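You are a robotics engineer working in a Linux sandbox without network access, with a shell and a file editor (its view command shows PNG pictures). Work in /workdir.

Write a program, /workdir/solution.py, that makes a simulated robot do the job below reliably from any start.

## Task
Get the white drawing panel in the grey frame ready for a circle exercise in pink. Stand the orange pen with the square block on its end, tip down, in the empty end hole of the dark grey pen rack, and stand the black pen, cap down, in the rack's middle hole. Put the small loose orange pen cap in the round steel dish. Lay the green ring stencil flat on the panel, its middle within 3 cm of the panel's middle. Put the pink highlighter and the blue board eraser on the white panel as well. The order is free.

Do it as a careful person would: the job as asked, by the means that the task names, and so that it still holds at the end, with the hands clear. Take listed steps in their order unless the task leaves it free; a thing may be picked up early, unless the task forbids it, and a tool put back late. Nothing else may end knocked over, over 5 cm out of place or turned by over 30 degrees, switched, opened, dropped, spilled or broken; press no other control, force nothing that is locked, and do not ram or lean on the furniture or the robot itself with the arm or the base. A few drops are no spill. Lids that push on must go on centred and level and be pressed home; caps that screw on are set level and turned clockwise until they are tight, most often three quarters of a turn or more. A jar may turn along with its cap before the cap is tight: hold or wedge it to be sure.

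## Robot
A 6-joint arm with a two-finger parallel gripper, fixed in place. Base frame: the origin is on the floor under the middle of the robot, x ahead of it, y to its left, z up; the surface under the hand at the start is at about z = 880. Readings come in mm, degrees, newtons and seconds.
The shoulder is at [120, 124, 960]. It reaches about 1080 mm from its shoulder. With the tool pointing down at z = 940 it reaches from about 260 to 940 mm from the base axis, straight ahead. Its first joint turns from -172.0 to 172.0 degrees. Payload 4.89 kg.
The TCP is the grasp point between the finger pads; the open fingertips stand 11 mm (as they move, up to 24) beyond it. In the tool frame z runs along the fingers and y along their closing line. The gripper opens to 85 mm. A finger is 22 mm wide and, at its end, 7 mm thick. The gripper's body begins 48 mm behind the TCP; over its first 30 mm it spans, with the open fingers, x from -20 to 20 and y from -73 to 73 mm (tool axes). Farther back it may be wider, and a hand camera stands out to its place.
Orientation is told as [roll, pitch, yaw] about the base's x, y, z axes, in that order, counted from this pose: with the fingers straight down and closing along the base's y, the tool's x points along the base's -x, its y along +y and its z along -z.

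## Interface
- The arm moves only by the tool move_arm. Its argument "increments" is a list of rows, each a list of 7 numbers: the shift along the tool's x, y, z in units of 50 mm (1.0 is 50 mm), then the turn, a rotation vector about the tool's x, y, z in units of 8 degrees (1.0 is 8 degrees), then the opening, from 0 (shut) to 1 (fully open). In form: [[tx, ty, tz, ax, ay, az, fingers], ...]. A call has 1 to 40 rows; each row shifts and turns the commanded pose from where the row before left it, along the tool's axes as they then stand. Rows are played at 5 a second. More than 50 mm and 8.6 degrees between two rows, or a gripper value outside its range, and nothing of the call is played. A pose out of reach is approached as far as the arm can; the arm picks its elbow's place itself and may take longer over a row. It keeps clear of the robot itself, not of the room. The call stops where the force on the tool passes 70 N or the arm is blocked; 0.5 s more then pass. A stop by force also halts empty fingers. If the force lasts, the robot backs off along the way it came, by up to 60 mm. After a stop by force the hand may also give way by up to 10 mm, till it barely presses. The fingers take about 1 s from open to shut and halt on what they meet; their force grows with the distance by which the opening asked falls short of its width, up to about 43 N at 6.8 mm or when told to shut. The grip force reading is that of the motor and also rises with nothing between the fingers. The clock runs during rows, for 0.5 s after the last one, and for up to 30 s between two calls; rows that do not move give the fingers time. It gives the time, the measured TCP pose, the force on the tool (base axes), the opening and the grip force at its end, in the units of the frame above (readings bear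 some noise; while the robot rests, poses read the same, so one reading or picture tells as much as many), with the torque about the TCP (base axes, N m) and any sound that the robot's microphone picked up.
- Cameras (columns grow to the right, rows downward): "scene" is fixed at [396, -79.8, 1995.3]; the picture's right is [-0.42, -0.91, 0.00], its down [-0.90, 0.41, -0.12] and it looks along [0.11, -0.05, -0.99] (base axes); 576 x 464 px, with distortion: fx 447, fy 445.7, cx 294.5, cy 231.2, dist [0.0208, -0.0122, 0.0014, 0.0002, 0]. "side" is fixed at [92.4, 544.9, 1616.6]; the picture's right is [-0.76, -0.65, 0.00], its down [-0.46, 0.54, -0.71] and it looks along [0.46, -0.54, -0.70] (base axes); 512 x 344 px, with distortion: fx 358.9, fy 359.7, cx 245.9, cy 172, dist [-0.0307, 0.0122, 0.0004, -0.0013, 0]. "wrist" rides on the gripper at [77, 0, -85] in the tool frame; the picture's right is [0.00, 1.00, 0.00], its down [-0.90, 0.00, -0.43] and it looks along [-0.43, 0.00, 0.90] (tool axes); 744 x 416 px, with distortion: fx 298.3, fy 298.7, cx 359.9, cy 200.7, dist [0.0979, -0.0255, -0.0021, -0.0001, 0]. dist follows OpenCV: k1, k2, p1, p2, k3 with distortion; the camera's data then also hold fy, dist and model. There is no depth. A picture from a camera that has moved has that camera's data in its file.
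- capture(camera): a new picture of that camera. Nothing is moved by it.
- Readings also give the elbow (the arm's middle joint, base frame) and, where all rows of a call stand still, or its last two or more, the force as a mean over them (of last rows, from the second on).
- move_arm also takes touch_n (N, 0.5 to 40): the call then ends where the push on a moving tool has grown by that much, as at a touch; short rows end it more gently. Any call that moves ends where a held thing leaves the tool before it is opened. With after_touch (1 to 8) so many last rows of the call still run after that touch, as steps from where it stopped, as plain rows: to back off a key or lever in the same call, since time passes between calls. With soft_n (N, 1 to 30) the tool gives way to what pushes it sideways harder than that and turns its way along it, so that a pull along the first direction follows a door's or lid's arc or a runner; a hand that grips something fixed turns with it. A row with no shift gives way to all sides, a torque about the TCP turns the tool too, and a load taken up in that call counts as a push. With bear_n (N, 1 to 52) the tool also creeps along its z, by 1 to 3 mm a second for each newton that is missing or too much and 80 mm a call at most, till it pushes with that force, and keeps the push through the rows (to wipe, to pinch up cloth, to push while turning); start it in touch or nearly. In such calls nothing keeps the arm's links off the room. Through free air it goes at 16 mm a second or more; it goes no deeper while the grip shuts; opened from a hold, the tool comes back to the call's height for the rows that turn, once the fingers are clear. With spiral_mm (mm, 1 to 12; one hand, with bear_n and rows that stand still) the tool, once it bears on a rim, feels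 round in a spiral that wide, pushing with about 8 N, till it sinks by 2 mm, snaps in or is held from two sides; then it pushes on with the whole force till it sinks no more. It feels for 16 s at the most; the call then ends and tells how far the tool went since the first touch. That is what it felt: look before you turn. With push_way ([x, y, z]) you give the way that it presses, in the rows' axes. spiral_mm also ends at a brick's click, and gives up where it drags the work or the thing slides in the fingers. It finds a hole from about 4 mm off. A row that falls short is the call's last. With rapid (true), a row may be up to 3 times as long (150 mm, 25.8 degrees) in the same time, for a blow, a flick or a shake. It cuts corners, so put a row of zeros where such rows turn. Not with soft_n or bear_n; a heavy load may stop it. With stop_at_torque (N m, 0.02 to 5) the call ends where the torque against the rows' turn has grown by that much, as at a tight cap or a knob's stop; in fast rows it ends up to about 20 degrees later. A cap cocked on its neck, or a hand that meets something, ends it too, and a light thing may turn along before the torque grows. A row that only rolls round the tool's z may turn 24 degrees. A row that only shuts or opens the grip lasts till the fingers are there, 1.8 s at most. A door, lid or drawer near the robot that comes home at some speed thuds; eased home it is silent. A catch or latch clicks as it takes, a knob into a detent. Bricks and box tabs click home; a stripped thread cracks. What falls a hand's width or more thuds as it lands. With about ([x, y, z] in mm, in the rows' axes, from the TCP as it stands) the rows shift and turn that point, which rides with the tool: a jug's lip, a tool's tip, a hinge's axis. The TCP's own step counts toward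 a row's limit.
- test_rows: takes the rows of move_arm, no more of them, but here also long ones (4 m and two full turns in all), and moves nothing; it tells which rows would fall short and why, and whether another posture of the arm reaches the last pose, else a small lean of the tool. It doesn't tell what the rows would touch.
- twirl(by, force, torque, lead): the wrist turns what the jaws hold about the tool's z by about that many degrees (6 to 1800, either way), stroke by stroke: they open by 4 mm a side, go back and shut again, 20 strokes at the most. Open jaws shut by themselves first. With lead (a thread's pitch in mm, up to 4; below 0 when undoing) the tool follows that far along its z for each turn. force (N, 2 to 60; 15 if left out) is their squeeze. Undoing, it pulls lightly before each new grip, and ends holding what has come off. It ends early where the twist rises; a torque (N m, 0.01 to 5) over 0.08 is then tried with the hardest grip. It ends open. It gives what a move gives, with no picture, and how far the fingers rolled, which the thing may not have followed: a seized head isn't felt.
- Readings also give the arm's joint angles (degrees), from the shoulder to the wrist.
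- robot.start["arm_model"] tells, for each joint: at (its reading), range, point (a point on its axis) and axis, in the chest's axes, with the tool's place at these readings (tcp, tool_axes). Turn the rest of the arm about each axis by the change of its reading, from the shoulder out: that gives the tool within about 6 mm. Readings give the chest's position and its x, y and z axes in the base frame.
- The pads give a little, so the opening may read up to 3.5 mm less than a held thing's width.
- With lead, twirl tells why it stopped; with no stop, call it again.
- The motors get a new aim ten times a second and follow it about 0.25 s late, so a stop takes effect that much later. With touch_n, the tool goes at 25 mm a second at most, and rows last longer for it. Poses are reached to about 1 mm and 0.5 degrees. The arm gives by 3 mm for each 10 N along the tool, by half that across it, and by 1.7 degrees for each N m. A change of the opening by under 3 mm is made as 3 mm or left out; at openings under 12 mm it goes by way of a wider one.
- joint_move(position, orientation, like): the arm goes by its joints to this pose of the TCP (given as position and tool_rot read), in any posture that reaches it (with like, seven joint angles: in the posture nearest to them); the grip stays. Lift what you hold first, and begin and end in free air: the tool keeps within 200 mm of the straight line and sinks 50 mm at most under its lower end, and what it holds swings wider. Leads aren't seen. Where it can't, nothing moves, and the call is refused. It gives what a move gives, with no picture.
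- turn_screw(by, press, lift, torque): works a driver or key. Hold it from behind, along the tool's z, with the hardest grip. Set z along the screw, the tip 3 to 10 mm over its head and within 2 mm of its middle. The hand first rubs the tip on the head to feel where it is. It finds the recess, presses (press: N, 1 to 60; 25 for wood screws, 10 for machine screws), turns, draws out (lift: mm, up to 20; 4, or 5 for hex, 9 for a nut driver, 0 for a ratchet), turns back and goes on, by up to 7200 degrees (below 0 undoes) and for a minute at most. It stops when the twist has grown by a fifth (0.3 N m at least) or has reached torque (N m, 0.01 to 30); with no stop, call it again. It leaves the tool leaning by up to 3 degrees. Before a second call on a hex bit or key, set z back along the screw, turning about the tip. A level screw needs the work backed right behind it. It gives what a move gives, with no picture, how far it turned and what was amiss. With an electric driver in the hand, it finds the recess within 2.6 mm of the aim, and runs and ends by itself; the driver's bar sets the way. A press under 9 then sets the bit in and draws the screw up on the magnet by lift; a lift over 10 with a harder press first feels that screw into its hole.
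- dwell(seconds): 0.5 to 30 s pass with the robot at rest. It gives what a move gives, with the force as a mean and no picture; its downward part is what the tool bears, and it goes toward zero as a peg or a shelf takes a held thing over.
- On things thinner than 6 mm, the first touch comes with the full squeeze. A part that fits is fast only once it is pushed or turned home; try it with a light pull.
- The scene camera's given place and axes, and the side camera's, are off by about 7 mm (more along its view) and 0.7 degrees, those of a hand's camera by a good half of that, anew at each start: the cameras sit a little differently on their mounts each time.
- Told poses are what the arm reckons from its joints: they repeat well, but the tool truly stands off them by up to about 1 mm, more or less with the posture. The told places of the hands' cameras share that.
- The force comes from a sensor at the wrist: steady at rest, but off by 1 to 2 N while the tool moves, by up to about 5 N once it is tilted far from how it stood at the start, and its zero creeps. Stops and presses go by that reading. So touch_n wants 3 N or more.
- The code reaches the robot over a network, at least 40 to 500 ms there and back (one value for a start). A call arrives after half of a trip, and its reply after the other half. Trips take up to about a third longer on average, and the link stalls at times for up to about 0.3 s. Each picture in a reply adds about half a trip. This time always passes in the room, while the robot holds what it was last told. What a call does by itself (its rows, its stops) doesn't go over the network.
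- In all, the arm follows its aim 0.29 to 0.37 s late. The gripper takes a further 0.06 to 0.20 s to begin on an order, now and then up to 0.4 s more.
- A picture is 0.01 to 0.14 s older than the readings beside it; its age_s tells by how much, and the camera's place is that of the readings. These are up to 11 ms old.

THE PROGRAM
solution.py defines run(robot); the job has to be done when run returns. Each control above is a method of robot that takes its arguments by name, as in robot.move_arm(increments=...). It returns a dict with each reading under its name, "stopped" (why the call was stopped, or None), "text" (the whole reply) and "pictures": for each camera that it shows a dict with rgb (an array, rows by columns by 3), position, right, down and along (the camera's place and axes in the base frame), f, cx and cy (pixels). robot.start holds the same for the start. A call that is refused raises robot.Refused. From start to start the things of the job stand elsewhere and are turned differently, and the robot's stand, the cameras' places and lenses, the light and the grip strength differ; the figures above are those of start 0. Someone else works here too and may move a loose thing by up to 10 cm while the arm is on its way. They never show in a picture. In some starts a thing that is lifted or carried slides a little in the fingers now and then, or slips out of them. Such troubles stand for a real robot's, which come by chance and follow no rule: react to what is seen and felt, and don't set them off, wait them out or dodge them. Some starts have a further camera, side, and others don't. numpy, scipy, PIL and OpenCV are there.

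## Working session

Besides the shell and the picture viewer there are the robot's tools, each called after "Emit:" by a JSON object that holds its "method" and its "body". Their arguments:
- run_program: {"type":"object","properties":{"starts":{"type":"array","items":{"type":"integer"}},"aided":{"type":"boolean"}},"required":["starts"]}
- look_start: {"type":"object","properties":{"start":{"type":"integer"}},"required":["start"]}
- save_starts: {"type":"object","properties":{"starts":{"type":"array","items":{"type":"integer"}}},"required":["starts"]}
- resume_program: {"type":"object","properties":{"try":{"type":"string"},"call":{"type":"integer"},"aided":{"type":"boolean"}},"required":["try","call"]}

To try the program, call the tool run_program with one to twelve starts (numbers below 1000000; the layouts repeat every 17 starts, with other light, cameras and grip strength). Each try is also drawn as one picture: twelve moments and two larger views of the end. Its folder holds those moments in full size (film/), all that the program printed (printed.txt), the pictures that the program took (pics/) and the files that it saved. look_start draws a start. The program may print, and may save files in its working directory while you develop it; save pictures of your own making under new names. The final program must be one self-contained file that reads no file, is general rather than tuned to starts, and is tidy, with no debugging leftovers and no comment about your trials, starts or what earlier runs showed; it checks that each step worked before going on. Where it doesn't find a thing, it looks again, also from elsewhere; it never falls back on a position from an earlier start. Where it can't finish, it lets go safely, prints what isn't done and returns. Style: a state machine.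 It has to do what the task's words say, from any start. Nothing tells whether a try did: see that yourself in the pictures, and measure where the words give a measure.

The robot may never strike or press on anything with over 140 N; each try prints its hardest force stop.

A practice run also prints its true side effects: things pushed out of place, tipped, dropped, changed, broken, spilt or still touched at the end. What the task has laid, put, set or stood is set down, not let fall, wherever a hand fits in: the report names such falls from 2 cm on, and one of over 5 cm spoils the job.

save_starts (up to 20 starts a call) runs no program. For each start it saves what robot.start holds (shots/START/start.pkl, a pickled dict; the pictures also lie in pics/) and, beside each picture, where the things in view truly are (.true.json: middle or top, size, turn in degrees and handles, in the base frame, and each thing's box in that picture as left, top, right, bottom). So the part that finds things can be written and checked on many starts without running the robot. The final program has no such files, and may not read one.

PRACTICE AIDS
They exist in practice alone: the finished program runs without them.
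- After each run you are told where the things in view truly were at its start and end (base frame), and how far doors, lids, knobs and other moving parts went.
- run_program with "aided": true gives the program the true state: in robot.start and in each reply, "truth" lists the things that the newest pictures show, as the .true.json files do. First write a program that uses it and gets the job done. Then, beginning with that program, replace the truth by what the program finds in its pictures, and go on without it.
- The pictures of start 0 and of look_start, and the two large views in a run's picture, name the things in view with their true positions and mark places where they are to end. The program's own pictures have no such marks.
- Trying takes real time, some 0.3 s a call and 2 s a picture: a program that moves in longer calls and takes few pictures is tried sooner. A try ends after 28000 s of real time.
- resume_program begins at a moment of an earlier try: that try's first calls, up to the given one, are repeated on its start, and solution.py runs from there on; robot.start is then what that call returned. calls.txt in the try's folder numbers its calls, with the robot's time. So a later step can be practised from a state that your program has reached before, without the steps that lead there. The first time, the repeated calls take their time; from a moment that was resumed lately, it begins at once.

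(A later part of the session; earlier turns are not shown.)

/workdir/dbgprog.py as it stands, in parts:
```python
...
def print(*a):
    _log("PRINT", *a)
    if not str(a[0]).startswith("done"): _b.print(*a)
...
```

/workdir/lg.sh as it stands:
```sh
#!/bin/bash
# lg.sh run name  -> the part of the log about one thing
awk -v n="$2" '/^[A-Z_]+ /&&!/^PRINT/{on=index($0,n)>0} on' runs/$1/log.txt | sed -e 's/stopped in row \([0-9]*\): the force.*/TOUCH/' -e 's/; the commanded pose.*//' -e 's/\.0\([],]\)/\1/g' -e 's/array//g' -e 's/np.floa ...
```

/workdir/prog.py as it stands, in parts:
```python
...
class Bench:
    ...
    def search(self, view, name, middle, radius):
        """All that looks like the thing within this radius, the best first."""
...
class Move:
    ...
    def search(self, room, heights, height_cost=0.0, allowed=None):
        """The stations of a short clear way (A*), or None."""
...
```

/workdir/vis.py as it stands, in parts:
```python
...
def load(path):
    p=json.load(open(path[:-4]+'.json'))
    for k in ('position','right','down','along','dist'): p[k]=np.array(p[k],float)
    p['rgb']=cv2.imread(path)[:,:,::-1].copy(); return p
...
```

```bash
cd /workdir && for r in runs/01[789]_* runs/023_*; do echo -n "$r: "; grep "search rack r=224" $r/log.txt | head -1 | cut -c20-150; done; sed -n 300,385p runs/023_start11/log.txt | cut -c1-180
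```

```text
runs/017_start14: 224 0.7s [(0.65, [276.0, -559.0, 881.0], 46)] true-est [ 0.2 -0.  33.1]
runs/017_start4: 224 0.6s [(0.75, [539.0, -250.0, 879.0], 90)] true-est [ 0.7 -0.3 35. ]
runs/017_start5: 224 0.7s [(0.74, [540.0, -249.0, 880.0], 91)] true-est [-0.2 -0.6 34.1]
runs/017_start6: 224 0.7s [(0.63, [204.0, -630.0, 879.0], 46)] true-est [ 1.   0.7 35.2]
runs/017_start8: 224 0.5s [(0.71, [539.0, -252.0, 878.0], 92)] true-est [ 0.8  2.  35.7]
runs/017_start9: 224 0.9s [(0.73, [239.0, -594.0, 881.0], 46)] true-est [ 1.7  0.1 33.3]
runs/018_start10: 224 0.8s [(0.74, [490.0, -249.0, 880.0], 91)] true-est [-0.1 -0.5 33.9]
runs/018_start11: 224 0.9s [(0.61, [537.0, -203.0, 880.0], 93)] true-est [ 3.3  2.9 33.8]
runs/018_start14: 224 0.8s [(0.65, [276.0, -559.0, 881.0], 46)] true-est [ 0.  -0.3 33.4]
runs/019_start0: 224 0.6s [(0.71, [540.0, -250.0, 880.0], 91)] true-est [-0.2 -0.3 34. ]
runs/019_start12: 224 0.8s [(0.71, [540.0, -302.0, 878.0], 91)] true-est [-0.1  1.6 35.6]
runs/019_start13: 224 0.7s [(0.64, [204.0, -559.0, 879.0], 46)] true-est [ 1.3 -0.2 35.3]
runs/019_start15: 224 0.6s [(0.7, [490.0, -301.0, 881.0], 90)] true-est [-0.3  0.6 33.2]
runs/019_start16: 224 0.7s [(0.74, [490.0, -250.0, 879.0], 91)] true-est [-0.3  0.  35.2]
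runs/019_start2: 224 0.6s [(0.78, [590.0, -249.0, 883.0], 91), (0.78, [590.0, -249.0, 883.0], 91)] true-est [ 0.3 -1.  31.2]
runs/019_start4: 224 0.6s [(0.75, [539.0, -250.0, 879.0], 91)] true-est [ 0.8  0.1 34.9]
runs/019_start9: 224 0.6s [(0.73, [239.0, -594.0, 881.0], 46)] true-est [ 1.7 -0.  33. ]
runs/023_start11: 224 0.6s [(0.59, [537.0, -203.0, 881.0], 93)] true-est [ 3.3  3.1 33.5]
runs/023_start12: 224 1.0s [(0.73, [540.0, -301.0, 879.0], 91)] true-est [ 0.2  1.3 35.4]
runs/023_start135: 224 0.9s [(0.72, [491.0, -249.0, 880.0], 90)] true-est [-0.7 -0.7 33.5]
runs/023_start3: 224 0.9s [(0.72, [489.0, -249.0, 883.0], 90)] true-est [ 0.5 -1.1 31.3]
runs/023_start7: 224 1.0s [(0.52, [170.0, -522.0, 880.0], 46)] true-est [ 0.1 -1.2 33.9]
    mv t=492.8 n=3 [795.2, 41.5, 926.0] [0.1, -24.2, -0.5] F[-2.1, -0.2, -0.2] o=56.2/56 g=0.0  
    mv t=494.6 n=5 [768.4, 41.8, 985.3] [0.3, -24.0, -0.5] F[-2.1, -0.5, -0.1] o=56.2/56 g=0.0  
    mv t=496.7 n=3 [768.5, 41.8, 985.2] [0.3, -24.0, -0.5] F[-2.0, -0.5, -0.3] o=84.6/85 g=0.0  
FIND eraser
    mv t=498.7 n=6 [690.0, 35.7, 1076.7] [0.0, -25.2, 3.0] F[-2.0, -1.0, -0.3] o=84.6/85 g=0.1  
   PIC 68 wrist t=498.7
     search eraser r=224 0.9s [(0.95, [800.0, 39.0, 900.0], 0), (0.95, [800.0, 39.0, 900.0], 0), (0.95, [800.0, 39.0, 900.0], 0)] true-est [ 1.7  2.  -0.5]
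     search orange pen r=130 1.4s [(0.6, [811.0, 212.0, 895.0], 19)] true-est [-1.9  5.2 -0.8]
CHOOSE eraser
FIND highlighter
    mv t=504.3 n=10 [584.7, -207.7, 1076.6] [0.2, -25.9, -21.3] F[-2.5, -0.8, -0.9] o=84.6/85 g=0.1  
   PIC 69 wrist t=504.3
     search highlighter r=224 1.2s [(0.77, [694.0, -250.0, 889.0], 31), (0.77, [694.0, -250.0, 889.0], 31), (0.77, [694.0, -250.0, 889.0], 31)] true-est [ 6.   2.6 -1. ]
APPROACH highlighter
   plan 3.7s 
PRINT highlighter: there is no clear way to move it now
CHOOSE highlighter
FIND ring
    mv t=512.6 n=11 [414.5, -503.0, 1078.1] [-0.4, -25.3, -55.1] F[-1.2, -0.7, -0.1] o=84.6/85 g=0.1  
   PIC 70 wrist t=512.6
     search ring r=224 0.3s [(0.97, [475.0, -602.0, 882.0], 0)] true-est [ 2.3  0.7 -0.5]
APPROACH ring
   plan 1.6s (array([ 474.7, -601.7,  896.3]), array([   0.,    0., -100.]), 0.0, 'goal', array([801.2, 121.2, 886.5]), 41)
    mv t=517.4 n=8 [474.7, -601.2, 1000.8] [0.1, -0.1, -60.1] F[-0.1, -0.1, -0.1] o=84.6/85 g=0.1  
   PIC 71 wrist t=517.4
     search ring r=130 0.3s [(0.93, [475.0, -601.0, 882.0], 0)] true-est [ 2.3  0.4 -0.5]
   plan 1.7s (array([ 474.7, -601.4,  896.3]), array([   0.,    0., -100.]), 0.0, 'goal', array([801.2, 121.2, 886.5]), 41)
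REACH ring
    mv t=521.4 n=3 [474.8, -601.1, 1000.8] [0.1, -0.1, -60.1] F[-0.3, -0.2, -0.2] o=80.0/80 g=0.2  
    mv t=523.2 n=5 [474.6, -601.7, 932.6] [0.1, -0.1, -60.1] F[-0.3, 0.0, 0.0] o=80.0/80 g=0.0  
    mv t=526.9 n=17 touch [475.1, -601.6, 893.1] [0.0, -0.1, -60.1] F[-0.3, -0.3, 0.5] o=80.0/80 g=0.1 stopped in row 15: the force on the tool changed by as much as was asked; the
    mv t=528.5 n=4 [475.3, -601.6, 895.8] [0.1, -0.1, -60.1] F[-0.4, -0.3, -0.1] o=80.0/80 g=0.0  
GRASP ring
    mv t=530.1 n=3 [475.2, -601.6, 897.1] [0.0, -0.2, -60.1] F[-0.4, 0.1, 3.0] o=71.0/71 g=0.4  
   PIC 72 wrist t=530.1
   ring held fit 0.67 [-4.   1.3  0. ]
CARRY ring
    mv t=539.1 n=38 [893.0, 125.5, 915.2] [0.1, 0.2, -0.6] F[0.0, -0.5, -0.4] o=71.0/71 g=0.1  
    mv t=541.1 n=6 [800.2, 121.3, 915.1] [0.1, 0.2, -0.6] F[0.1, -0.4, 0.3] o=71.0/71 g=0.1  
   PIC 73 wrist t=541.1
   ring held fit 0.0 [0. 0. 0.]
PRINT ring, carry: it is not in the fingers
RECOVER ring
    mv t=542.9 n=2 [800.3, 121.3, 915.1] [0.1, 0.2, -0.6] F[0.0, -0.5, 0.2] o=71.0/71 g=0.0  
   PIC 74 wrist t=542.9
   ring held fit 0.0 [0. 0. 0.]
    mv t=545.0 n=3 [800.3, 121.2, 915.2] [0.0, 0.0, -0.4] F[-0.3, -0.5, 0.5] o=82.7/83 g=0.1  
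    mv t=546.9 n=5 [800.6, 121.4, 980.5] [0.0, 0.0, -0.4] F[-0.1, -0.3, -0.8] o=82.7/83 g=0.0  
    mv t=548.3 n=3 [800.6, 121.4, 980.4] [0.0, 0.0, -0.4] F[0.1, -0.4, -0.4] o=82.7/85 g=0.1  
FIND ring
    mv t=550.9 n=9 [689.2, 104.2, 1075.9] [0.1, -25.6, 9.5] F[-1.8, -0.1, -0.8] o=82.7/85 g=0.1  
   PIC 75 wrist t=550.9
     search ring r=224 0.1s [] 
    mv t=555.3 n=15 [720.0, -90.9, 1055.4] [-0.3, -45.3, 69.5] F[-0.9, 1.3, -1.5] o=82.7/85 g=0.1  
   PIC 76 wrist t=555.3
     search ring r=266 0.1s [] 
    mv t=560.8 n=21 [535.0, -65.3, 1190.2] [0.0, 0.1, -8.0] F[0.2, -0.3, 0.0] o=82.7/85 g=0.1  
    mv t=566.6 n=25 [141.9, 470.6, 1189.3] [0.1, 0.1, 80.2] F[-0.1, -0.3, 0.2] o=82.7/85 g=0.0  
   PIC 77 scene t=566.6
     search ring r=850 0.5s [(0.81, [477.0, -610.0, 882.0], 0)] true-est [-2.4  8.2 -0.5]
    mv t=576.1 n=35 [415.2, -517.1, 1077.1] [0.1, -25.6, -55.6] F[-0.8, -1.3, 0.6] o=82.7/85 g=0.0  
   PIC 78 wrist t=576.1
     search ring r=224 0.3s [(0.97, [473.0, -603.0, 882.0], 0)] true-est [ 1.9  0.7 -0.5]
APPROACH ring
   plan 1.7s (array([ 473.1, -602.7,  896.3]), array([   0.,    0., -100.]), 0.0, 'goal', array([801.2, 121.2, 886.5]), 41)
    mv t=581.0 n=8 [472.8, -602.1, 1000.7] [0.1, 0.2, -60.2] F[-0.1, 0.0, 0.4] o=82.7/85 g=0.2  
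   PIC 79 wrist t=581.0
     search ring r=130 0.3s [(0.93, [473.0, -603.0, 882.0], 0)] true-est [ 2.2  0.6 -0.5]
   plan 1.7s (array([ 472.8, -602.6,  896.3]), array([   0.,    0., -100.]), 0.0, 'goal', array([801.2, 121.2, 886.5]), 41)
REACH ring
    mv t=584.7 n=3 [472.8, -602.1, 1000.8] [0.1, 0.1, -60.2] F[-0.1, 0.0, 0.5] o=82.7/80 g=0.1  
    mv t=586.5 n=5 [472.8, -602.7, 932.8] [0.1, 0.1, -60.2] F[-0.3, -0.1, 0.6] o=80.0/80 g=0.0  
    mv t=590.2 n=17 touch [473.2, -602.8, 893.1] [0.0, 0.1, -60.2] F[-0.5, -0.4, 0.7] o=80.0/80 g=0.1 stopped in row 15: the force on the tool changed by as much as was asked; the 
    mv t=591.8 n=4 [473.3, -602.8, 895.9] [0.1, 0.1, -60.2] F[0.0, -0.5, -0.2] o=80.0/80 g=0.1  
GRASP ring
    mv t=593.7 n=3 [473.4, -602.6, 896.9] [0.1, 0.1, -60.2] F[0.0, -0.1, 2.5] o=71.4/71 g=0.5  
   PIC 80 wrist t=593.7
   ring held fit 0.72 [-3.2  0.9  0. ]
CARRY ring
    mv t=602.6 n=38 [892.5, 124.0, 912.9] [0.0, -0.2, -0.6] F[-0.1, 0.0, -0.4] o=71.0/71 g=0.1  
    mv t=604.7 n=6 [800.6, 121.2, 915.7] [-0.2, 0.1, -0.2] F[-0.4, 0.2, -0.3] o=71.0/71 g=0.0  
   PIC 81 wrist t=604.7
   ring held fit 0.0 [0. 0. 0.]
PRINT ring, carry: it is not in the fingers
RECOVER ring
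    mv t=606.4 n=2 [800.7, 121.2, 915.7] [-0.2, 0.2, -0.2] F[-0.6, 0.0, -0.1] o=71.0/71 g=0.1  
```

```bash
cd /workdir && ls; ls runs | awk -F_ '{print $1}' | uniq -c | tr '\n' ' '; for f in ex_ring*.py; do echo "== $f"; head -50 $f | cut -c1-200; done 2>/dev/null | head -150
```

```text
build.sh
dbgprog.py
ed.py
ex_drop.py
ex_ring.py
ex_ring2.py
ex_ring3.py
ex_slip.py
exlib.py
held.pkl
heldset.py
lg.sh
log.txt
mock.py
mont.py
o1.txt
o2.txt
pic.py
pics
prog.py
prog_old.py
runs
shots
solution.py
src
src_bak1
start0
t_6.py
t_h.py
t_h2.py
t_k.py
t_mc.py
t_p.py
t_plan.py
t_r.py
t_ringplan.py
t_scene.py
t_self.py
t_self2.py
t_self3.py
t_self4.py
t_stuck.py
tl.py
v
vis.py
      1 002       1 003       1 004       1 005       1 008       1 009       4 010       2 011       2 012       4 013       2 014       1 015       3 016       6 017       3 018       8 019       2 020       3 021       5 022       5 023 == ex_ring.py

def run(robot):
    job = Job(robot); arm = job.arm
    LOG = open("log.txt", "w")
    def say(*a): LOG.write(" ".join(map(str, a)) + "\n"); LOG.flush()
    def where():
        arm.look()
        t = [t for t in arm.reading["truth"] if t["name"] == "circle stencil"]
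        return np.array(t[0]["centre"]) if t else None
    T = {t["name"]: t for t in robot.start["truth"]}
    ring = np.array(T["circle stencil"]["centre"]); home = ring.copy()
    yaw = outward(ring)
    rng = np.random.default_rng(1)
    arm.go(Pose(ring + 250 * Z, leaning(yaw)))
    for rep in range(REPS):
      for name, opening, squeeze, off, press in VARIANTS:
        y = yaw + rng.uniform(-25, 25)
        arm.go(Pose(ring * (1, 1, 0) + 1000 * Z, leaning(y)))
        r = where()
        if r is None: say("gone"); return
        ring = r
        axes = leaning(y); at = ring + axes[:, 1] * off + np.append(rng.normal(0, 1, 2), 0)
        arm.set_opening(opening)
        arm.go(Pose(at, axes).at_height(880 + finger_reach(opening) + 8))
        arm.follow(*Move(arm.tool, arm.tool.shifted(-20 * Z)).way(step=3.5), touch_n=4.0)
        z0 = arm.tool.at[2]
        if press: arm.go(arm.tool.shifted(-press * Z))
        arm.set_opening(squeeze)
        d = arm.reading; info = f"{name:10s} z={z0:.1f}/{arm.tool.at[2]:.1f} o={d['opening']} g={d['grasp_force']} Fz={d['contact_force'][2]}"
        t0 = d["time"]; res = "held"
        try:
            arm.follow(*Move(arm.tool, arm.tool.shifted(17 * Z)).way(step=5))
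            info += f" up: o={arm.opening} g={arm.reading['grasp_force']}"
            top = arm.tool.at[2]; o0 = arm.opening
            for k in range(3):
                for target in (home + (-10, 110, 0) if False else home + (15, -90, 0), home + (0, 0, 0)):
                    arm.follow(*Move(arm.tool, Pose(target + axes[:, 1] * off, axes).at_height(top)).way(step=32))
            info += f" end: o={arm.opening} g={arm.reading['grasp_force']}"
            r = where(); res = "held" if r is not None and r[2] > 886 else "NOT HELD"
            info += f" ringz={r[2] - (arm.tool.at[2] - finger_reach(arm.opening)):.1f}"
            arm.lower(30)
        except Setback as e:
            res = f"LOST after {arm.reading['time'] - t0:.1f}s"
        say(res, info)
        arm.set_opening(opening)
        arm.go(arm.tool.at_height(1000)); arm.set_opening(85); ring = arm.tool.at
== ex_ring2.py

def run(robot):
    job = Job(robot); arm = job.arm
    LOG = open("log.txt", "w")
    def say(*a): LOG.write(" ".join(map(str, a)) + "\n"); LOG.flush()
    def where():
        arm.look()
        t = [t for t in arm.reading["truth"] if t["name"] == "circle stencil"]
        return (np.array(t[0]["centre"]), t[0]["tilt"]) if t else (None, None)
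    T = {t["name"]: t for t in robot.start["truth"]}
    ring = np.array(T["circle stencil"]["centre"]); home = ring.copy()
    yaw = outward(ring)
    rng = np.random.default_rng(1)
    arm.go(Pose(ring + 250 * Z, leaning(yaw)))
    for rep in range(REPS):
      for name, opening, squeeze, unload, step in VARIANTS:
        y = yaw + rng.uniform(-25, 25)
        arm.go(Pose(home * (1, 1, 0) + (0, -40, 1080), leaning(y)))
        r, _ = where()
        if r is None: say("gone"); return
        ring = r
        axes = leaning(y); at = ring + np.append(rng.normal(0, 1, 2), 0)
        arm.set_opening(opening)
        arm.go(Pose(at, axes).at_height(880 + finger_reach(opening) + 8))
        arm.lower(20)
        z0 = arm.tool.at[2]
        if unload: arm.go(arm.tool.shifted(unload * Z))
        try: arm.set_opening(squeeze)
        except Setback: say("LOST at grasp", name); continue
        d = arm.reading; info = f"{name:10s} z={z0:.1f}/{arm.tool.at[2]:.1f} o={d['opening']} g={d['grasp_force']} Fz={d['contact_force'][2]}"
        t0 = d["time"]; res = "held"
        try:
            arm.follow(*Move(arm.tool, arm.tool.shifted(17 * Z)).way(step=step))
            info += f" up: o={arm.opening} g={arm.reading['grasp_force']}"
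            top = arm.tool.at[2]
            st = [home + (15, -90, 0), home] * 2
            poses = [arm.tool] + [Pose(t, leaning(y + 15 * (-1) ** k)).at_height(top) for k, t in enumerate(st)]
            ways = [Move(a, b).way(step=32) for a, b in zip(poses, poses[1:])]
            arm.follow(np.concatenate([w[0] for w in ways]), np.concatenate([w[1] for w in ways]))
            info += f" end: o={arm.opening} g={arm.reading['grasp_force']}"
            r, tilt = where(); res = "held" if r is not None and r[2] > 886 else "NOT HELD"
            if r is not None: info += f" ringz={r[2] - (arm.tool.at[2] - finger_reach(arm.opening)):.1f} tilt={tilt}"
            arm.lower(30)
        except Setback as e:
            res = f"LOST after {arm.reading['time'] - t0:.1f}s"
        say(res, info)
        arm.set_opening(opening)
        arm.go(arm.tool.at_height(1000))

REPS = 6
== ex_ring3.py

def run(robot):
    job = Job(robot); arm = job.arm
    LOG = open("log.txt", "w")
    def say(*a): LOG.write(" ".join(map(str, a)) + "\n"); LOG.flush()
    def where():
        arm.look()
        t = [t for t in arm.reading["truth"] if t["name"] == "circle stencil"]
        return np.array(t[0]["centre"]) if t else None
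    T = {t["name"]: t for t in robot.start["truth"]}
    ring = np.array(T["circle stencil"]["centre"]); home = ring.copy(); away = home + (15, -90, 0)
    yaw = outward(ring)
    rng = np.random.default_rng(2)
    arm.go(Pose(ring + 250 * Z, leaning(yaw)))
    for rep in range(REPS):
      for name, squeeze, unload in VARIANTS:
        y = yaw + rng.uniform(-25, 25)
        axes = leaning(y); at = ring + np.append(rng.normal(0, 1, 2), 0)
        arm.asked = 82
        arm.go(Pose(at, axes).at_height(880 + finger_reach(82) + 8))
        arm.lower(20)
        z0 = arm.tool.at[2]
        arm.go(arm.tool.shifted(unload * Z))
        res = ""; t0 = arm.reading["time"]; info = name
        st = [away, home] * 2 + [away] if length(ring - home) < length(ring - away) else [home, away] * 2 + [home]
        try:
            arm.set_opening(squeeze)
            d = arm.reading; info = f"{name:10s} z={z0:.1f}/{arm.tool.at[2]:.1f} o={d['opening']} g={d['grasp_force']} Fz={d['contact_force'][2]} dt={d['time']-t0:.1f}"
            t0 = d["time"]
            poses = [arm.tool] + [Pose(t, leaning(y + 15 * (-1) ** k)).at_height(913) for k, t in enumerate([arm.tool.at] + st)]
            ways = [Move(a, b).way(step=32) for a, b in zip(poses, poses[1:])]
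            arm.follow(np.concatenate([w[0] for w in ways]), np.concatenate([w[1] for w in ways]))
            info += f" end: o={arm.opening} g={arm.reading['grasp_force']}"
            arm.lower(30)
        except Setback as e:
            res = f"@{arm.reading['time'] - t0:.1f}"
        arm.set_opening(84)
        arm.go(Pose(home * (1, 1, 0) + (0, -40, 1060), leaning(y)))
        ring = where()
        if ring is None: say("gone"); return
        say(("held" if length(ring - st[-1]) < 6 else "LOST") + res, info)

REPS = 6
VARIANTS = [("a71.0u3", 71.0, 3.0), ("b71.0u3.6", 71.0, 3.6), ("c71.5u3.6", 71.5, 3.6), ("d70.5u3", 70.5, 3.0)]
```

```bash
cd /workdir && for r in 023_start11 023_start7 023_start3 023_start12 023_start135; do echo "=== $r"; grep -A2 "^GRASP ring\|^CARRY ring" runs/$r/log.txt | grep -v "^--\|PIC" | cut -c1-130 | grep -A1 "GRASP" | grep mv | sed 's/.*\] F/F/' | tr '\n' ';'; echo; grep "ring held fit" runs/$r/log.txt | awk '{printf "%s ", $4}'; echo; done
```

```text
=== 023_start11
F[-0.4, 0.1, 3.0] o=71.0/71 g=0.4  ;F[0.0, -0.1, 2.5] o=71.4/71 g=0.5  ;F[0.4, 0.0, 3.0] o=71.4/71 g=1.8  ;F[0.5, 0.1, 3.3] o=71.4/71 g=1.2  ;F[0.1, 0.4, 2.7] o=71.4/71 g=1.2  ;F[0.6, 0.1, 2.6] o=71.8/71 g=2.1  ;F[-0.1, -0.3, 2.1] o=71.8/71 g=0.9  ;F[0.7, 0.2, 2.9] o=71.8/71 g=0.9  ;F[0.7, 0.3, 2.8] o=71.8/71 g=1.1  ;F[-1.2, 0.6, 4.5] o=71.8/71 g=0.9  ;F[0.4, -0.2, 2.3] o=71.8/71 g=1.0  ;F[-0.3, -0.1, 2.3] o=71.8/71 g=1.0  ;F[-0.6, -1.2, 3.1] o=71.8/71 g=1.6  ;F[-0.5, -0.4, 1.7] o=71.8/71 g=0.2  ;F[0.0, 0.3, 1.3] o=71.8/71 g=0.3  ;F[0.2, -0.8, 0.7] o=71.8/71 g=0.2  ;F[0.1, -1.5, 2.7] o=71.8/71 g=2.3  ;F[0.2, -0.6, 0.8] o=71.8/71 g=0.5  ;F[-0.2, -0.9, 1.9] o=71.8/71 g=0.1  ;
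0.67 0.0 0.0 0.72 0.0 0.0 0.67 0.0 0.0 0.67 0.0 0.0 0.68 0.0 0.0 0.78 0.0 0.0 0.66 0.0 0.0 0.73 0.0 0.0 0.69 0.0 0.0 0.64 0.0 0.0 0.72 0.0 0.0 0.71 0.0 0.0 0.79 0.84 0.0 0.0 0.84 0.0 0.0 0.81 0.0 0.0 0.78 0.77 0.78 0.76 
=== 023_start7
F[-1.0, 2.1, 1.8] o=72.8/71 g=2.7 stopped in row 3: the held thing lef;F[-1.0, 1.1, 0.7] o=72.0/71 g=1.7  ;F[-1.4, 1.1, 1.9] o=71.5/71 g=1.1  ;F[-1.8, 1.2, 1.1] o=71.5/71 g=1.8  ;
1.0 0.0 0.0 0.99 0.0 0.0 0.99 0.0 0.0 
=== 023_start3
F[0.1, -0.1, 1.6] o=71.5/71 g=0.4  ;F[0.6, -0.3, 1.4] o=71.5/71 g=0.2  ;F[0.5, -0.2, 1.2] o=71.5/71 g=0.6  ;F[-0.6, -0.2, 0.5] o=71.5/71 g=0.1  ;F[-0.4, 0.8, 1.7] o=71.5/71 g=1.5  ;F[0.3, -0.2, 1.5] o=71.9/71 g=1.9  ;
1.0 0.0 0.0 1.0 0.0 0.0 1.0 0.0 0.0 1.0 0.0 0.0 1.0 0.0 0.0 0.99 1.0 
=== 023_start12
F[0.6, 0.6, 1.5] o=72.0/71 g=1.7  ;F[0.2, 0.1, 0.8] o=72.0/71 g=2.3  ;F[-0.3, -0.4, 1.6] o=71.6/71 g=2.1  ;F[-0.1, 0.5, 0.7] o=72.0/71 g=0.7  ;F[0.0, 0.8, 2.6] o=71.6/71 g=1.3  ;F[0.4, 0.3, 0.8] o=71.6/71 g=1.0  ;F[0.1, 0.5, 1.5] o=72.0/71 g=0.6  ;F[-0.2, 0.6, 0.6] o=71.6/71 g=0.1  ;
0.96 0.95 0.95 0.97 1.0 0.98 0.91 0.11 0.11 0.96 0.95 0.97 0.96 
=== 023_start135
F[-0.4, 0.0, 1.2] o=71.9/71 g=2.3  ;
1.01 1.0 
```

```bash
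cd /workdir && for r in runs/01[1-6]_* runs/02[01]_*; do if grep -q VARIANTS $r/solution.py 2>/dev/null; then echo "== $r"; grep -A3 "^VARIANTS" $r/solution.py | cut -c1-260; awk '{k=($1=="LOST"&&$2=="after")?$4:(($1=="NOT")?$3:$2); n[k]++; if($1=="held")h[k]++} END{for(k in n) printf "%s %d/%d; ", k, h[k], n[k]; print ""}' $r/log.txt; fi; done; cat runs/020_start0/log.txt | cut -c1-170 | head -30
```

```text
== runs/014_start0
VARIANTS = [("dia68", 82, 68, 0, 0), ("dia70", 82, 70, 0, 0), ("dia68 77", 77, 68, 0, 0), ("dia68 press", 82, 68, 0, 4), ("wall9", 24, 9, 30.5, 0), ("wall9 press", 24, 9, 30.5, 5), ("inside34", 18, 34, 0, 2)]
wall9 1/6; dia70 1/4; inside34 0/3; dia68 10/12; 
== runs/014_start2
VARIANTS = [("dia68", 82, 68, 0, 0), ("dia70", 82, 70, 0, 0), ("dia68 77", 77, 68, 0, 0), ("dia68 press", 82, 68, 0, 4), ("wall9", 24, 9, 30.5, 0), ("wall9 press", 24, 9, 30.5, 5), ("inside34", 18, 34, 0, 2)]
dia68 0/1; 
== runs/020_start0
VARIANTS = [("fast", 82, 68, 0, 32), ("slow", 82, 68, 0, 2), ("unload", 82, 68, 3.0, 32), ("light71", 82, 71, 0, 32),
            ("in38", 22, 38, 0, 32), ("in43", 22, 43, 0, 32), ("dia64", 82, 65.5, 0, 32)]
light71 2/3; in43 0/3; fast 2/4; at 0/3; unload 1/2; slow 1/4; in38 0/3; dia64 1/3; 
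== runs/020_start12
VARIANTS = [("fast", 82, 68, 0, 32), ("slow", 82, 68, 0, 2), ("unload", 82, 68, 3.0, 32), ("light71", 82, 71, 0, 32),
            ("in38", 22, 38, 0, 32), ("in43", 22, 43, 0, 32), ("dia64", 82, 65.5, 0, 32)]
light71 1/6; in43 0/6; fast 3/6; unload 2/6; slow 4/6; in38 0/6; dia64 2/6; 
== runs/021_start0
VARIANTS = [("a71.0u3", 71.0, 3.0), ("b71.0u3.6", 71.0, 3.6), ("c71.5u3.6", 71.5, 3.6), ("d70.5u3", 70.5, 3.0)]
d70.5u3 0/3; a71.0u3 3/3; c71.5u3.6 2/3; b71.0u3.6 3/3; 
== runs/021_start12
VARIANTS = [("a71.0u3", 71.0, 3.0), ("b71.0u3.6", 71.0, 3.6), ("c71.5u3.6", 71.5, 3.6), ("d70.5u3", 70.5, 3.0)]
d70.5u3 4/6; a71.0u3 3/6; c71.5u3.6 3/6; b71.0u3.6 5/6; 
== runs/021_start4
VARIANTS = [("a71.0u3", 71.0, 3.0), ("b71.0u3.6", 71.0, 3.6), ("c71.5u3.6", 71.5, 3.6), ("d70.5u3", 70.5, 3.0)]
d70.5u3 1/6; a71.0u3 5/6; c71.5u3.6 1/6; b71.0u3.6 6/6; 
held fast       z=892.4/896.2 o=71.3 g=16.6 Fz=9.9 up: o=71.3 g=20.6 end: o=71.3 g=20.9 ringz=0.9 tilt=1
LOST after 1.3s slow       z=892.1/897.5 o=66.1 g=5.8 Fz=14.0
held unload     z=892.5/896.1 o=71.6 g=16.7 Fz=3.7 up: o=71.6 g=20.9 end: o=71.6 g=20.8 ringz=0.8 tilt=0
held light71    z=892.2/895.8 o=71.9 g=9.3 Fz=9.7 up: o=71.9 g=8.0 end: o=71.9 g=8.1 ringz=1.0 tilt=0
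NOT HELD in38       z=904.3/905.2 o=38.3 g=0.3 Fz=3.1 up: o=38.3 g=0.1 end: o=38.3 g=0.2 ringz=-18.5 tilt=0
NOT HELD in43       z=904.2/904.6 o=43.2 g=0.1 Fz=2.0 up: o=43.2 g=0.1 end: o=43.2 g=0.0 ringz=-18.3 tilt=0
held dia64      z=892.4/896.3 o=71.6 g=25.2 Fz=9.7 up: o=71.6 g=24.6 end: o=71.6 g=25.3 ringz=0.7 tilt=0
held fast       z=892.2/896.0 o=71.6 g=16.4 Fz=10.1 up: o=71.6 g=20.4 end: o=71.6 g=20.7 ringz=0.7 tilt=0
LOST after 1.5s slow       z=892.5/896.2 o=71.9 g=20.3 Fz=10.7
LOST after 4.7s unload     z=892.2/896.3 o=71.6 g=20.7 Fz=3.5 up: o=71.6 g=20.1
LOST after 1.2s light71    z=892.2/896.3 o=71.6 g=38.1 Fz=11.3
NOT HELD in38       z=904.2/905.6 o=37.7 g=0.1 Fz=3.7 up: o=37.7 g=0.0 end: o=37.7 g=0.0 ringz=-19.0 tilt=0
NOT HELD in43       z=904.4/904.9 o=42.9 g=0.3 Fz=2.6 up: o=42.9 g=0.0 end: o=42.9 g=0.1 ringz=-18.8 tilt=0
LOST after 1.7s dia64      z=892.1/896.5 o=71.9 g=25.7 Fz=10.5
LOST after 1.6s fast       z=892.2/896.3 o=71.9 g=16.9 Fz=9.6
LOST after 1.6s slow       z=892.2/896.1 o=71.9 g=20.3 Fz=9.5
LOST at grasp unload
held light71    z=892.2/896.0 o=71.9 g=2.4 Fz=7.8 up: o=71.9 g=0.9 end: o=71.9 g=1.6 ringz=0.7 tilt=0
NOT HELD in38       z=904.3/905.2 o=37.7 g=0.1 Fz=3.5 up: o=37.7 g=0.1 end: o=37.7 g=0.1 ringz=-18.2 tilt=0
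NOT HELD in43       z=904.2/904.7 o=42.9 g=0.1 Fz=1.8 up: o=42.9 g=0.1 end: o=42.9 g=0.1 ringz=-18.3 tilt=0
LOST after 3.9s dia64      z=892.3/896.2 o=71.9 g=25.9 Fz=10.2 up: o=71.9 g=24.9
LOST after 1.2s fast       z=892.6/896.7 o=71.9 g=19.4 Fz=9.6
held slow       z=891.9/896.1 o=71.6 g=16.7 Fz=8.8 up: o=71.6 g=20.8 end: o=71.6 g=20.8 ringz=1.5 tilt=1
LOST at grasp unload
LOST at grasp light71
```

```bash
cd /workdir && for r in 014_start0 020_start12; do echo == $r; grep -v "in38\|in43\|inside" runs/$r/log.txt | sed 's/LOST after /LOST/; s/  */ /g; s/ end: o=/ e/; s/ up: o=/ u/' | cut -c1-110; done; python - <<'E'
import json
for t in json.load(open('shots/0/pics/000_scene.true.json')) if True else []:
    if 'stencil' in str(t): print(t)
E
```

```text
== 014_start0
held dia68 z=892.4/896.1 o=71.3 g=17.3 Fz=10.0 u71.3 g=16.0 e71.3 g=17.0 ringz=1.3
LOST6.3s dia70 z=892.6/896.1 o=71.9 g=18.6 Fz=13.1 u71.9 g=18.3
held dia68 77 z=894.1/896.1 o=71.6 g=17.0 Fz=5.4 u71.3 g=16.4 e71.3 g=16.2 ringz=0.7
held dia68 press z=892.5/896.0 o=71.9 g=20.0 Fz=21.3 u71.9 g=18.7 e71.9 g=18.4 ringz=0.9
LOST10.7s wall9 z=904.2/904.7 o=13.3 g=19.9 Fz=1.3 u13.3 g=19.7
LOST1.6s wall9 press z=904.2/904.5 o=13.3 g=20.3 Fz=11.1
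held dia68 z=892.5/896.2 o=71.3 g=19.7 Fz=11.3 u71.3 g=19.0 e71.3 g=19.1 ringz=0.8
held dia70 z=892.0/895.9 o=71.6 g=20.3 Fz=11.1 u71.6 g=19.9 e71.6 g=19.8 ringz=1.2
held dia68 77 z=894.4/896.1 o=71.6 g=16.5 Fz=5.9 u71.6 g=21.0 e71.6 g=21.0 ringz=0.8
LOST2.1s dia68 press z=892.3/895.9 o=71.9 g=16.2 Fz=19.4
LOST6.6s wall9 z=904.2/904.6 o=13.3 g=21.2 Fz=0.7 u13.3 g=21.8
LOST6.0s wall9 press z=904.0/904.4 o=13.3 g=20.5 Fz=11.7 u13.3 g=21.2
held dia68 z=892.4/896.2 o=71.3 g=16.6 Fz=9.6 u71.3 g=20.8 e71.3 g=20.4 ringz=1.3
LOST2.2s dia70 z=892.2/896.2 o=71.6 g=20.2 Fz=10.4
LOST6.3s dia68 77 z=894.3/896.3 o=71.6 g=21.1 Fz=4.7 u71.6 g=20.1
held dia68 press z=892.1/896.1 o=71.6 g=19.1 Fz=17.4 u71.6 g=18.7 e71.6 g=18.9 ringz=0.9
LOST1.3s wall9 z=904.2/906.5 o=7.2 g=0.1 Fz=7.3
held wall9 press z=904.2/904.5 o=13.3 g=21.0 Fz=12.0 u13.3 g=21.0 e13.3 g=20.9 ringz=1.6
held dia68 z=893.1/895.9 o=71.6 g=16.2 Fz=13.6 u71.6 g=20.4 e71.6 g=20.5 ringz=0.8
LOST1.5s dia70 z=892.2/896.1 o=71.9 g=20.3 Fz=10.6
held dia68 77 z=894.2/896.3 o=71.6 g=16.7 Fz=5.9 u71.6 g=20.1 e71.6 g=20.5 ringz=0.8
held dia68 press z=892.4/896.0 o=71.6 g=17.8 Fz=22.0 u71.6 g=16.9 e71.6 g=16.9 ringz=1.5
== 020_start12
LOST1.2s fast z=891.9/896.1 o=70.8 g=5.2 Fz=9.6
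LOST1.5s slow z=892.0/895.9 o=72.0 g=19.8 Fz=9.8
held unload z=891.7/896.0 o=71.6 g=21.2 Fz=3.1 u71.6 g=20.6 e71.6 g=20.9 ringz=1.2 tilt=0
LOST1.2s light71 z=891.9/894.9 o=73.6 g=5.2 Fz=8.2
LOST5.0s dia64 z=892.0/895.9 o=71.6 g=20.9 Fz=9.0 u71.6 g=20.6
LOST6.1s fast z=892.4/896.0 o=71.6 g=20.6 Fz=7.0 u71.6 g=20.1
LOST1.8s slow z=891.8/895.8 o=72.0 g=20.5 Fz=9.1
LOST1.3s unload z=892.1/896.2 o=72.0 g=20.6 Fz=3.6
LOST1.2s light71 z=892.0/895.3 o=72.8 g=3.6 Fz=7.4
LOST1.4s dia64 z=892.1/895.8 o=72.0 g=21.2 Fz=8.9
held fast z=892.0/895.9 o=71.6 g=20.9 Fz=9.7 u71.6 g=20.5 e71.6 g=20.4 ringz=1.4 tilt=1
held slow z=892.0/895.9 o=71.6 g=20.8 Fz=10.4 u71.6 g=20.8 e71.6 g=20.9 ringz=0.9 tilt=0
LOST7.5s unload z=891.7/895.8 o=71.6 g=21.4 Fz=2.9 u71.6 g=21.1
LOST1.2s light71 z=892.1/895.2 o=73.2 g=4.2 Fz=7.6
LOST4.8s dia64 z=891.8/896.0 o=72.0 g=20.6 Fz=9.8 u72.0 g=20.6
held fast z=891.9/895.7 o=71.6 g=6.0 Fz=8.4 u71.6 g=5.6 e71.6 g=5.7 ringz=0.9 tilt=0
held slow z=892.1/895.8 o=71.6 g=21.3 Fz=9.7 u71.6 g=20.1 e71.6 g=20.6 ringz=0.8 tilt=0
LOST1.2s unload z=891.9/895.9 o=72.0 g=21.3 Fz=3.4
LOST1.2s light71 z=892.0/895.2 o=73.2 g=3.2 Fz=7.1
held dia64 z=891.8/895.9 o=72.0 g=21.5 Fz=9.7 u72.0 g=21.4 e72.0 g=21.1 ringz=1.0 tilt=0
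LOST1.4s fast z=892.2/896.0 o=72.0 g=20.7 Fz=9.5
held slow z=891.8/895.7 o=72.0 g=6.0 Fz=8.5 u72.0 g=6.3 e72.0 g=5.7 ringz=1.3 tilt=0
LOST3.8s unload z=891.9/896.1 o=72.0 g=21.0 Fz=2.7 u72.0 g=20.9
LOST1.1s light71 z=892.0/895.3 o=72.8 g=3.6 Fz=6.4
LOST1.3s dia64 z=892.0/895.9 o=72.0 g=21.2 Fz=8.6
held fast z=891.8/895.9 o=71.6 g=5.6 Fz=8.6 u71.6 g=5.6 e71.6 g=5.3 ringz=1.6 tilt=0
held slow z=892.3/895.8 o=71.6 g=21.0 Fz=9.8 u71.6 g=20.7 e71.6 g=21.0 ringz=1.6 tilt=0
held unload z=891.8/896.0 o=71.6 g=21.3 Fz=3.0 u71.6 g=20.3 e71.6 g=20.3 ringz=0.8 tilt=0
held light71 z=892.0/895.4 o=72.8 g=4.1 Fz=8.1 u72.0 g=1.8 e72.0 g=1.9 ringz=1.1 tilt=0
held dia64 z=892.0/895.9 o=71.6 g=20.9 Fz=9.2 u71.6 g=20.8 e71.6 g=21.0 ringz=1.0 tilt=0
```

```bash
cd /workdir && for r in 021_start0 021_start12 021_start4; do echo == $r; sort -k2,2 runs/$r/log.txt | sed 's/  */ /g; s/ end: o=/ e/; s/ dt=[0-9.]*//; s/z=[0-9.]*\/[0-9.]* //' | cut -c1-80; done; ./lg.sh 023_start7 " ring" | grep -v "PIC\|^mv" | cut -c1-150 | head -90
```

```text
== 021_start0
held a71.0u3 o=71.6 g=1.2 Fz=2.8 e71.6 g=1.2
held a71.0u3 o=71.6 g=2.7 Fz=5.4 e71.6 g=2.5
held a71.0u3 o=71.9 g=2.4 Fz=4.0 e71.9 g=2.9
held b71.0u3.6 o=71.6 g=1.2 Fz=3.6 e71.6 g=1.1
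held b71.0u3.6 o=71.9 g=1.2 Fz=3.5 e71.9 g=0.8
held b71.0u3.6 o=71.9 g=3.3 Fz=3.1 e71.9 g=3.6
LOST c71.5u3.6 o=71.9 g=0.6 Fz=3.0 e71.9 g=0.2
held c71.5u3.6 o=71.9 g=2.6 Fz=2.9 e71.9 g=1.9
held c71.5u3.6 o=71.9 g=4.6 Fz=3.0 e71.9 g=4.5
LOST d70.5u3 o=71.9 g=2.5 Fz=3.9 e70.8 g=0.0
LOST@1.0 d70.5u3 o=71.6 g=39.3 Fz=5.6
LOST@2.8 d70.5u3
== 021_start12
LOST a71.0u3 o=72.4 g=1.4 Fz=4.0 e71.6 g=0.1
LOST a71.0u3 o=72.4 g=1.4 Fz=4.0 e71.6 g=0.1
LOST a71.0u3 o=72.0 g=1.5 Fz=4.1 e71.6 g=0.1
held a71.0u3 o=72.0 g=1.4 Fz=3.5 e71.6 g=0.9
held a71.0u3 o=72.0 g=1.8 Fz=3.5 e71.6 g=0.6
held a71.0u3 o=72.0 g=0.8 Fz=3.1 e72.0 g=1.0
LOST b71.0u3.6 o=72.0 g=0.6 Fz=2.8 e71.6 g=0.0
held b71.0u3.6 o=71.6 g=1.9 Fz=3.2 e71.6 g=1.5
held b71.0u3.6 o=72.0 g=1.0 Fz=3.0 e71.6 g=0.1
held b71.0u3.6 o=72.0 g=1.4 Fz=2.8 e72.0 g=1.2
held b71.0u3.6 o=72.0 g=1.0 Fz=3.0 e71.6 g=0.2
held b71.0u3.6 o=72.0 g=1.6 Fz=3.2 e72.0 g=1.6
LOST c71.5u3.6 o=72.4 g=1.0 Fz=3.0 e72.0 g=0.0
LOST c71.5u3.6 o=72.0 g=1.6 Fz=3.2 e71.2 g=0.0
LOST c71.5u3.6 o=72.4 g=0.8 Fz=2.6 e72.0 g=0.1
held c71.5u3.6 o=71.6 g=0.6 Fz=3.1 e71.6 g=0.4
held c71.5u3.6 o=72.0 g=1.2 Fz=3.2 e72.0 g=0.4
held c71.5u3.6 o=72.4 g=0.6 Fz=3.4 e72.0 g=0.1
LOST@2.1 d70.5u3 o=72.0 g=2.6 Fz=4.6
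LOST@5.5 d70.5u3 o=72.0 g=3.3 Fz=3.7
held d70.5u3 o=72.0 g=3.2 Fz=4.0 e72.0 g=3.1
held d70.5u3 o=71.6 g=1.4 Fz=3.5 e70.8 g=0.1
held d70.5u3 o=72.0 g=3.0 Fz=4.0 e72.0 g=3.0
held d70.5u3 o=72.0 g=2.0 Fz=3.9 e72.0 g=1.5
== 021_start4
LOST@2.4 a71.0u3
held a71.0u3 o=71.6 g=1.4 Fz=2.0 e71.6 g=1.7
held a71.0u3 o=71.6 g=2.0 Fz=4.0 e71.6 g=1.9
held a71.0u3 o=71.9 g=4.0 Fz=4.9 e71.9 g=2.8
held a71.0u3 o=71.6 g=0.2 Fz=3.8 e71.6 g=0.5
held a71.0u3 o=71.9 g=1.7 Fz=3.6 e71.9 g=0.9
held b71.0u3.6 o=71.9 g=0.8 Fz=3.1 e71.9 g=1.1
held b71.0u3.6 o=71.6 g=2.9 Fz=2.6 e71.6 g=2.7
held b71.0u3.6 o=71.9 g=2.8 Fz=3.0 e71.9 g=2.6
held b71.0u3.6 o=71.6 g=2.8 Fz=2.7 e71.6 g=2.5
held b71.0u3.6 o=71.6 g=1.2 Fz=4.0 e71.6 g=1.2
held b71.0u3.6 o=71.6 g=1.7 Fz=2.8 e71.6 g=1.7
LOST c71.5u3.6 o=71.9 g=0.5 Fz=3.4 e71.9 g=0.1
LOST c71.5u3.6 o=71.9 g=0.6 Fz=2.5 e71.9 g=0.0
LOST c71.5u3.6 o=71.9 g=0.7 Fz=2.5 e71.9 g=0.0
LOST c71.5u3.6 o=71.9 g=0.3 Fz=2.9 e71.9 g=0.0
LOST c71.5u3.6 o=71.9 g=0.2 Fz=3.1 e71.9 g=0.0
held c71.5u3.6 o=71.9 g=4.3 Fz=2.7 e71.9 g=4.7
LOST@2.6 d70.5u3
LOST@2.8 d70.5u3
LOST@2.8 d70.5u3
LOST@2.9 d70.5u3
LOST@2.9 d70.5u3
held d70.5u3 o=71.6 g=3.8 Fz=5.0 e71.6 g=3.9
FIND ring
search ring r=224 0.3s [(0.98, [29, -607, 881], 0)] true-est [-1.2 -0.7 -0.1]
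APPROACH ring
plan 0.8s (([  27.4, -614.1,  895.9]), ([   0.,    0., -100.]), 0, 'goal', ([ 583.7, -477.2,  886.1]), 37)
search ring r=130 0.3s [(1, [29, -608, 881], 0)] true-est [-1.  -0.4 -0.1]
plan 0.9s (([  27.2, -614.3,  895.9]), ([   0.,    0., -100.]), 0, 'goal', ([ 583.7, -477.2,  886.1]), 37)
REACH ring
GRASP ring
PRINT ring, grasp: stopped in row 3: the held thing left the tool
RECOVER ring
FIND ring
search ring r=224 0.3s [(0.99, [29, -607, 881], 0)] true-est [-0.5 -1.1 -0.1]
APPROACH ring
plan 0.9s (([  27.6, -613.7,  895.9]), ([   0.,    0., -100.]), 0, 'goal', ([ 583.7, -477.2,  886.1]), 37)
search ring r=130 0.3s [(1, [29, -608, 881], 0)] true-est [-0.2 -0.3 -0.1]
plan 0.8s (([  27.4, -614.5,  895.9]), ([   0.,    0., -100.]), 0, 'goal', ([ 583.7, -477.2,  886.1]), 37)
REACH ring
GRASP ring
ring held fit 1.0 [1.1 0.1 0. ]
CARRY ring
ring held fit 0.0 [0. 0. 0.]
PRINT ring, carry: it is not in the fingers
RECOVER ring
ring held fit 0.0 [0. 0. 0.]
FIND ring
search ring r=224 0.1s [] 
search ring r=266 0.1s [] 
search ring r=850 0.4s [(0.81, [175, -710, 881], 0)] true-est [-9.4 -0.7 -0.1]
search ring r=224 0.5s [(0.87, [167, -710, 881], 0)] true-est [-0.8 -1.  -0.1]
APPROACH ring
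plan 1.1s (([ 166.8, -710. ,  895.9]), ([   0.,    0., -100.]), 0, 'goal', ([ 583.7, -477.2,  886.1]), 28)
search ring r=130 0.3s [(0.98, [167, -710, 881], 0)] true-est [-0.8 -0.9 -0.1]
plan 1.1s (([ 166.8, -710.1,  895.9]), ([   0.,    0., -100.]), 0, 'goal', ([ 583.7, -477.2,  886.1]), 28)
REACH ring
GRASP ring
ring held fit 0.99 [0.7 1.6 0. ]
CARRY ring
ring held fit 0.0 [0. 0. 0.]
PRINT ring, carry: it is not in the fingers
RECOVER ring
ring held fit 0.0 [0. 0. 0.]
FIND ring
search ring r=224 0.1s [] 
search ring r=266 0.1s [] 
search ring r=850 0.5s [(0.81, [177, -710, 881], 0)] true-est [-9.7 -0.2 -0.1]
search ring r=224 0.5s [(0.87, [168, -709, 881], 0)] true-est [-1.  -0.6 -0.1]
APPROACH ring
plan 1.1s (([ 168. , -709.4,  895.9]), ([   0.,    0., -100.]), 0, 'goal', ([ 583.7, -477.2,  886.1]), 28)
search ring r=130 0.3s [(0.98, [168, -710, 881], 0)] true-est [-1.  -0.1 -0.1]
plan 1.1s (([ 168. , -709.9,  895.9]), ([   0.,    0., -100.]), 0, 'goal', ([ 583.7, -477.2,  886.1]), 28)
REACH ring
GRASP ring
ring held fit 0.99 [0.8 1.1 0. ]
CARRY ring
ring held fit 0.0 [0. 0. 0.]
PRINT ring, carry: it is not in the fingers
RECOVER ring
ring held fit 0.0 [0. 0. 0.]
FIND ring
search ring r=224 0.3s [(0.86, [671, -629, 881], 0)] true-est [ 0.6 -0.8 -0.1]
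search ring r=224 0.3s [(0.95, [672, -629, 881], 0)] true-est [ 0.2 -0.8 -0.1]
APPROACH ring
plan 0.5s (([ 669.4, -626.7,  905.8]), ([  9.8,  -9.8, -99. ]), 0, 'goal', ([ 731.9, -604.3,  881.1]), 22)
search ring r=130 0.3s [(0.99, [672, -629, 881], 0)] true-est [-0.  -0.8 -0.1]
plan 0.4s (([ 669.6, -626.8,  905.8]), ([  9.8,  -9.8, -99. ]), 0, 'goal', ([ 732.1, -604.4,  881.1]), 22)
REACH ring
DRAG ring
FIND ring
search ring r=224 0.2s [(0.95, [730, -595, 881], 0)] true-est [-0.4 -1.1 -0.1]
APPROACH ring
plan 0.3s (([ 727.9, -592.5,  905.8]), ([  9.8,  -9.8, -99. ]), 0, 'goal', ([ 684.4, -640.9,  881.1]), 22)
search ring r=130 0.2s [(0.99, [731, -595, 881], 0)] true-est [-0.7 -1.1 -0.1]
plan 0.2s (([ 728.2, -592.5,  905.8]), ([  9.8,  -9.8, -99. ]), 0, 'goal', ([ 684.7, -640.9,  881.1]), 22)
REACH ring
DRAG ring
FIND ring
search ring r=224 0.3s [(0.96, [675, -638, 881], 0)] true-est [ 0.1 -0.5 -0.1]
APPROACH ring
plan 0.4s (([ 672.5, -635. ,  905.8]), ([  9.8,  -9.8, -99. ]), 0, 'goal', ([ 735. , -612.6,  881.1]), 22)
search ring r=130 0.3s [(0.99, [675, -637, 881], 0)] true-est [-0.1 -0.6 -0.1]
plan 0.3s (([ 672.6, -634.9,  905.8]), ([  9.8,  -9.8, -99. ]), 0, 'goal', ([ 735.1, -612.5,  881.1]), 22)
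REACH ring
DRAG ring
FIND ring
search ring r=224 0.3s [(0.96, [734, -602, 881], 0)] true-est [-0.6 -0.1 -0.1]
APPROACH ring
plan 0.3s (([ 731.1, -599.4,  905.8]), ([  9.8,  -9.8, -99. ]), 0, 'goal', ([ 687.6, -647.9,  881.1]), 22)
search ring r=130 0.3s [(1, [734, -602, 881], 0)] true-est [-0.6 -0.3 -0.1]
plan 0.3s (([ 731.1, -599.3,  905.8]), ([  9.8,  -9.8, -99. ]), 0, 'goal', ([ 687.6, -647.7,  881.1]), 22)
REACH ring
```

```bash
cd /workdir && cat runs/014_start2/log.txt; python - <<'E'
import glob,re,numpy as np
for f in sorted(glob.glob('runs/01[5-9]_*/log.txt')):
    L=open(f).read().split('\n'); out=[]
    for i,l in enumerate(L):
        if l.startswith('EXP'): break
        if l.startswith('GRASP ring'):
            m=re.search(r'\[([-\d., ]+)\].*o=([\d.]+)/(\d+) g=([\d.]+)',L[i+1])
            if not m: continue
            p0=np.array(eval(m[1])); j=i+1; last=p0; res='held'
            while j<len(L) and not L[j].startswith(('RECOVER','RELEASE')):
                mm=re.search(r'mv .*?\[([-\d., ]+)\]',L[j])
                if mm: last=np.array(eval(mm[1]))
                j+=1
            if j<len(L) and L[j].startswith('RECOVER'):
                res='LOST'
                k=j
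                while k<len(L) and not re.search(r'search ring r=(224|266|322).*\[\(',L[k]): k+=1
                if k<len(L):
                    q=np.array(eval(re.search(r'\(\S+ (\[.*?\])',L[k])[1]))
                    res+=f'@{np.linalg.norm((last-p0)[:2]):.0f} off{np.linalg.norm((q-last)[:2]):.0f}'
            out.append(f'{m[2]}/{m[4]}:{res}')
    print(f.split('/')[1],' | '.join(out))
E
```

```text
LOST after 4.6s dia68      z=893.3/897.0 o=72.0 g=17.4 Fz=7.9 up: o=72.0 g=17.6
017_start14 81.9/0.1:LOST@7 off6 | 81.9/0.0:LOST@8 off6 | 82.6/0.1:LOST@8 off5 | 82.6/0.1:held
017_start4 82.5/0.1:held
017_start5 82.1/0.0:held
017_start6 82.5/0.1:held
017_start8 82.4/0.1:held
017_start9 82.3/0.1:held
018_start10 72.2/16.6:held
018_start11 71.8/19.5:LOST@390 off55 | 71.8/19.2:held
018_start14 72.0/19.9:LOST@60 off53 | 72.0/17.3:LOST@109 off51 | 72.0/18.8:held
019_start0 71.9/20.7:LOST@34 off30 | 71.9/16.5:held
019_start12 72.0/20.6:LOST@33 off29 | 72.0/20.5:LOST@44 off39 | 72.0/6.0:LOST@610 off44 | 71.2/21.0:held
019_start13 71.2/18.7:held
019_start15 71.1/17.5:LOST@444 off25 | 71.1/18.4:held
019_start16 72.0/19.6:held
019_start2 71.7/18.3:held
019_start4 71.6/16.7:LOST@107 off61 | 71.6/17.1:held
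019_start9 72.0/17.0:held
```

```bash
cd /workdir && cat build.sh && python - <<'E'
import json,glob
f=glob.glob('shots/0/pics/*scene.true.json')[0]
d=json.load(open(f)); d=d if isinstance(d,list) else d.get('things',d)
for t in d:
    if 'stencil' in str(t): print(t)
E
grep -h -o '"circle stencil"[^}]*}' shots/0/pics/*.true.json | head -2; ls shots/0/pics
```

```text
#!/bin/bash
cd /workdir; cat src/[a-x]_*.py > prog.py; cp prog.py solution.py
if [ "$1" = dbg ]; then cat src/z_debug.py >> solution.py; fi
{'name': 'circle stencil', 'centre': [397.0, -478.0, 881.0], 'size': [72.0, 72.0, 2.0], 'yaw': 43.0, 'tilt': 0, 'foot_top_z': [880.0, 882.0], 'box': [427, 204, 456, 232]}
"circle stencil", "centre": [397.0, -478.0, 881.0], "size": [72.0, 72.0, 2.0], "yaw": 43.0, "tilt": 0, "foot_top_z": [880.0, 882.0], "box": [427, 204, 456, 232]}
"circle stencil", "centre": [397.0, -478.0, 881.0], "size": [72.0, 72.0, 2.0], "yaw": 43.0, "tilt": 0, "foot_top_z": [880.0, 882.0], "box": [363, 115, 384, 128]}
000_scene.json
000_scene.png
000_scene.true.json
000_side.json
000_side.png
000_side.true.json
000_wrist.json
000_wrist.png
000_wrist.true.json
```

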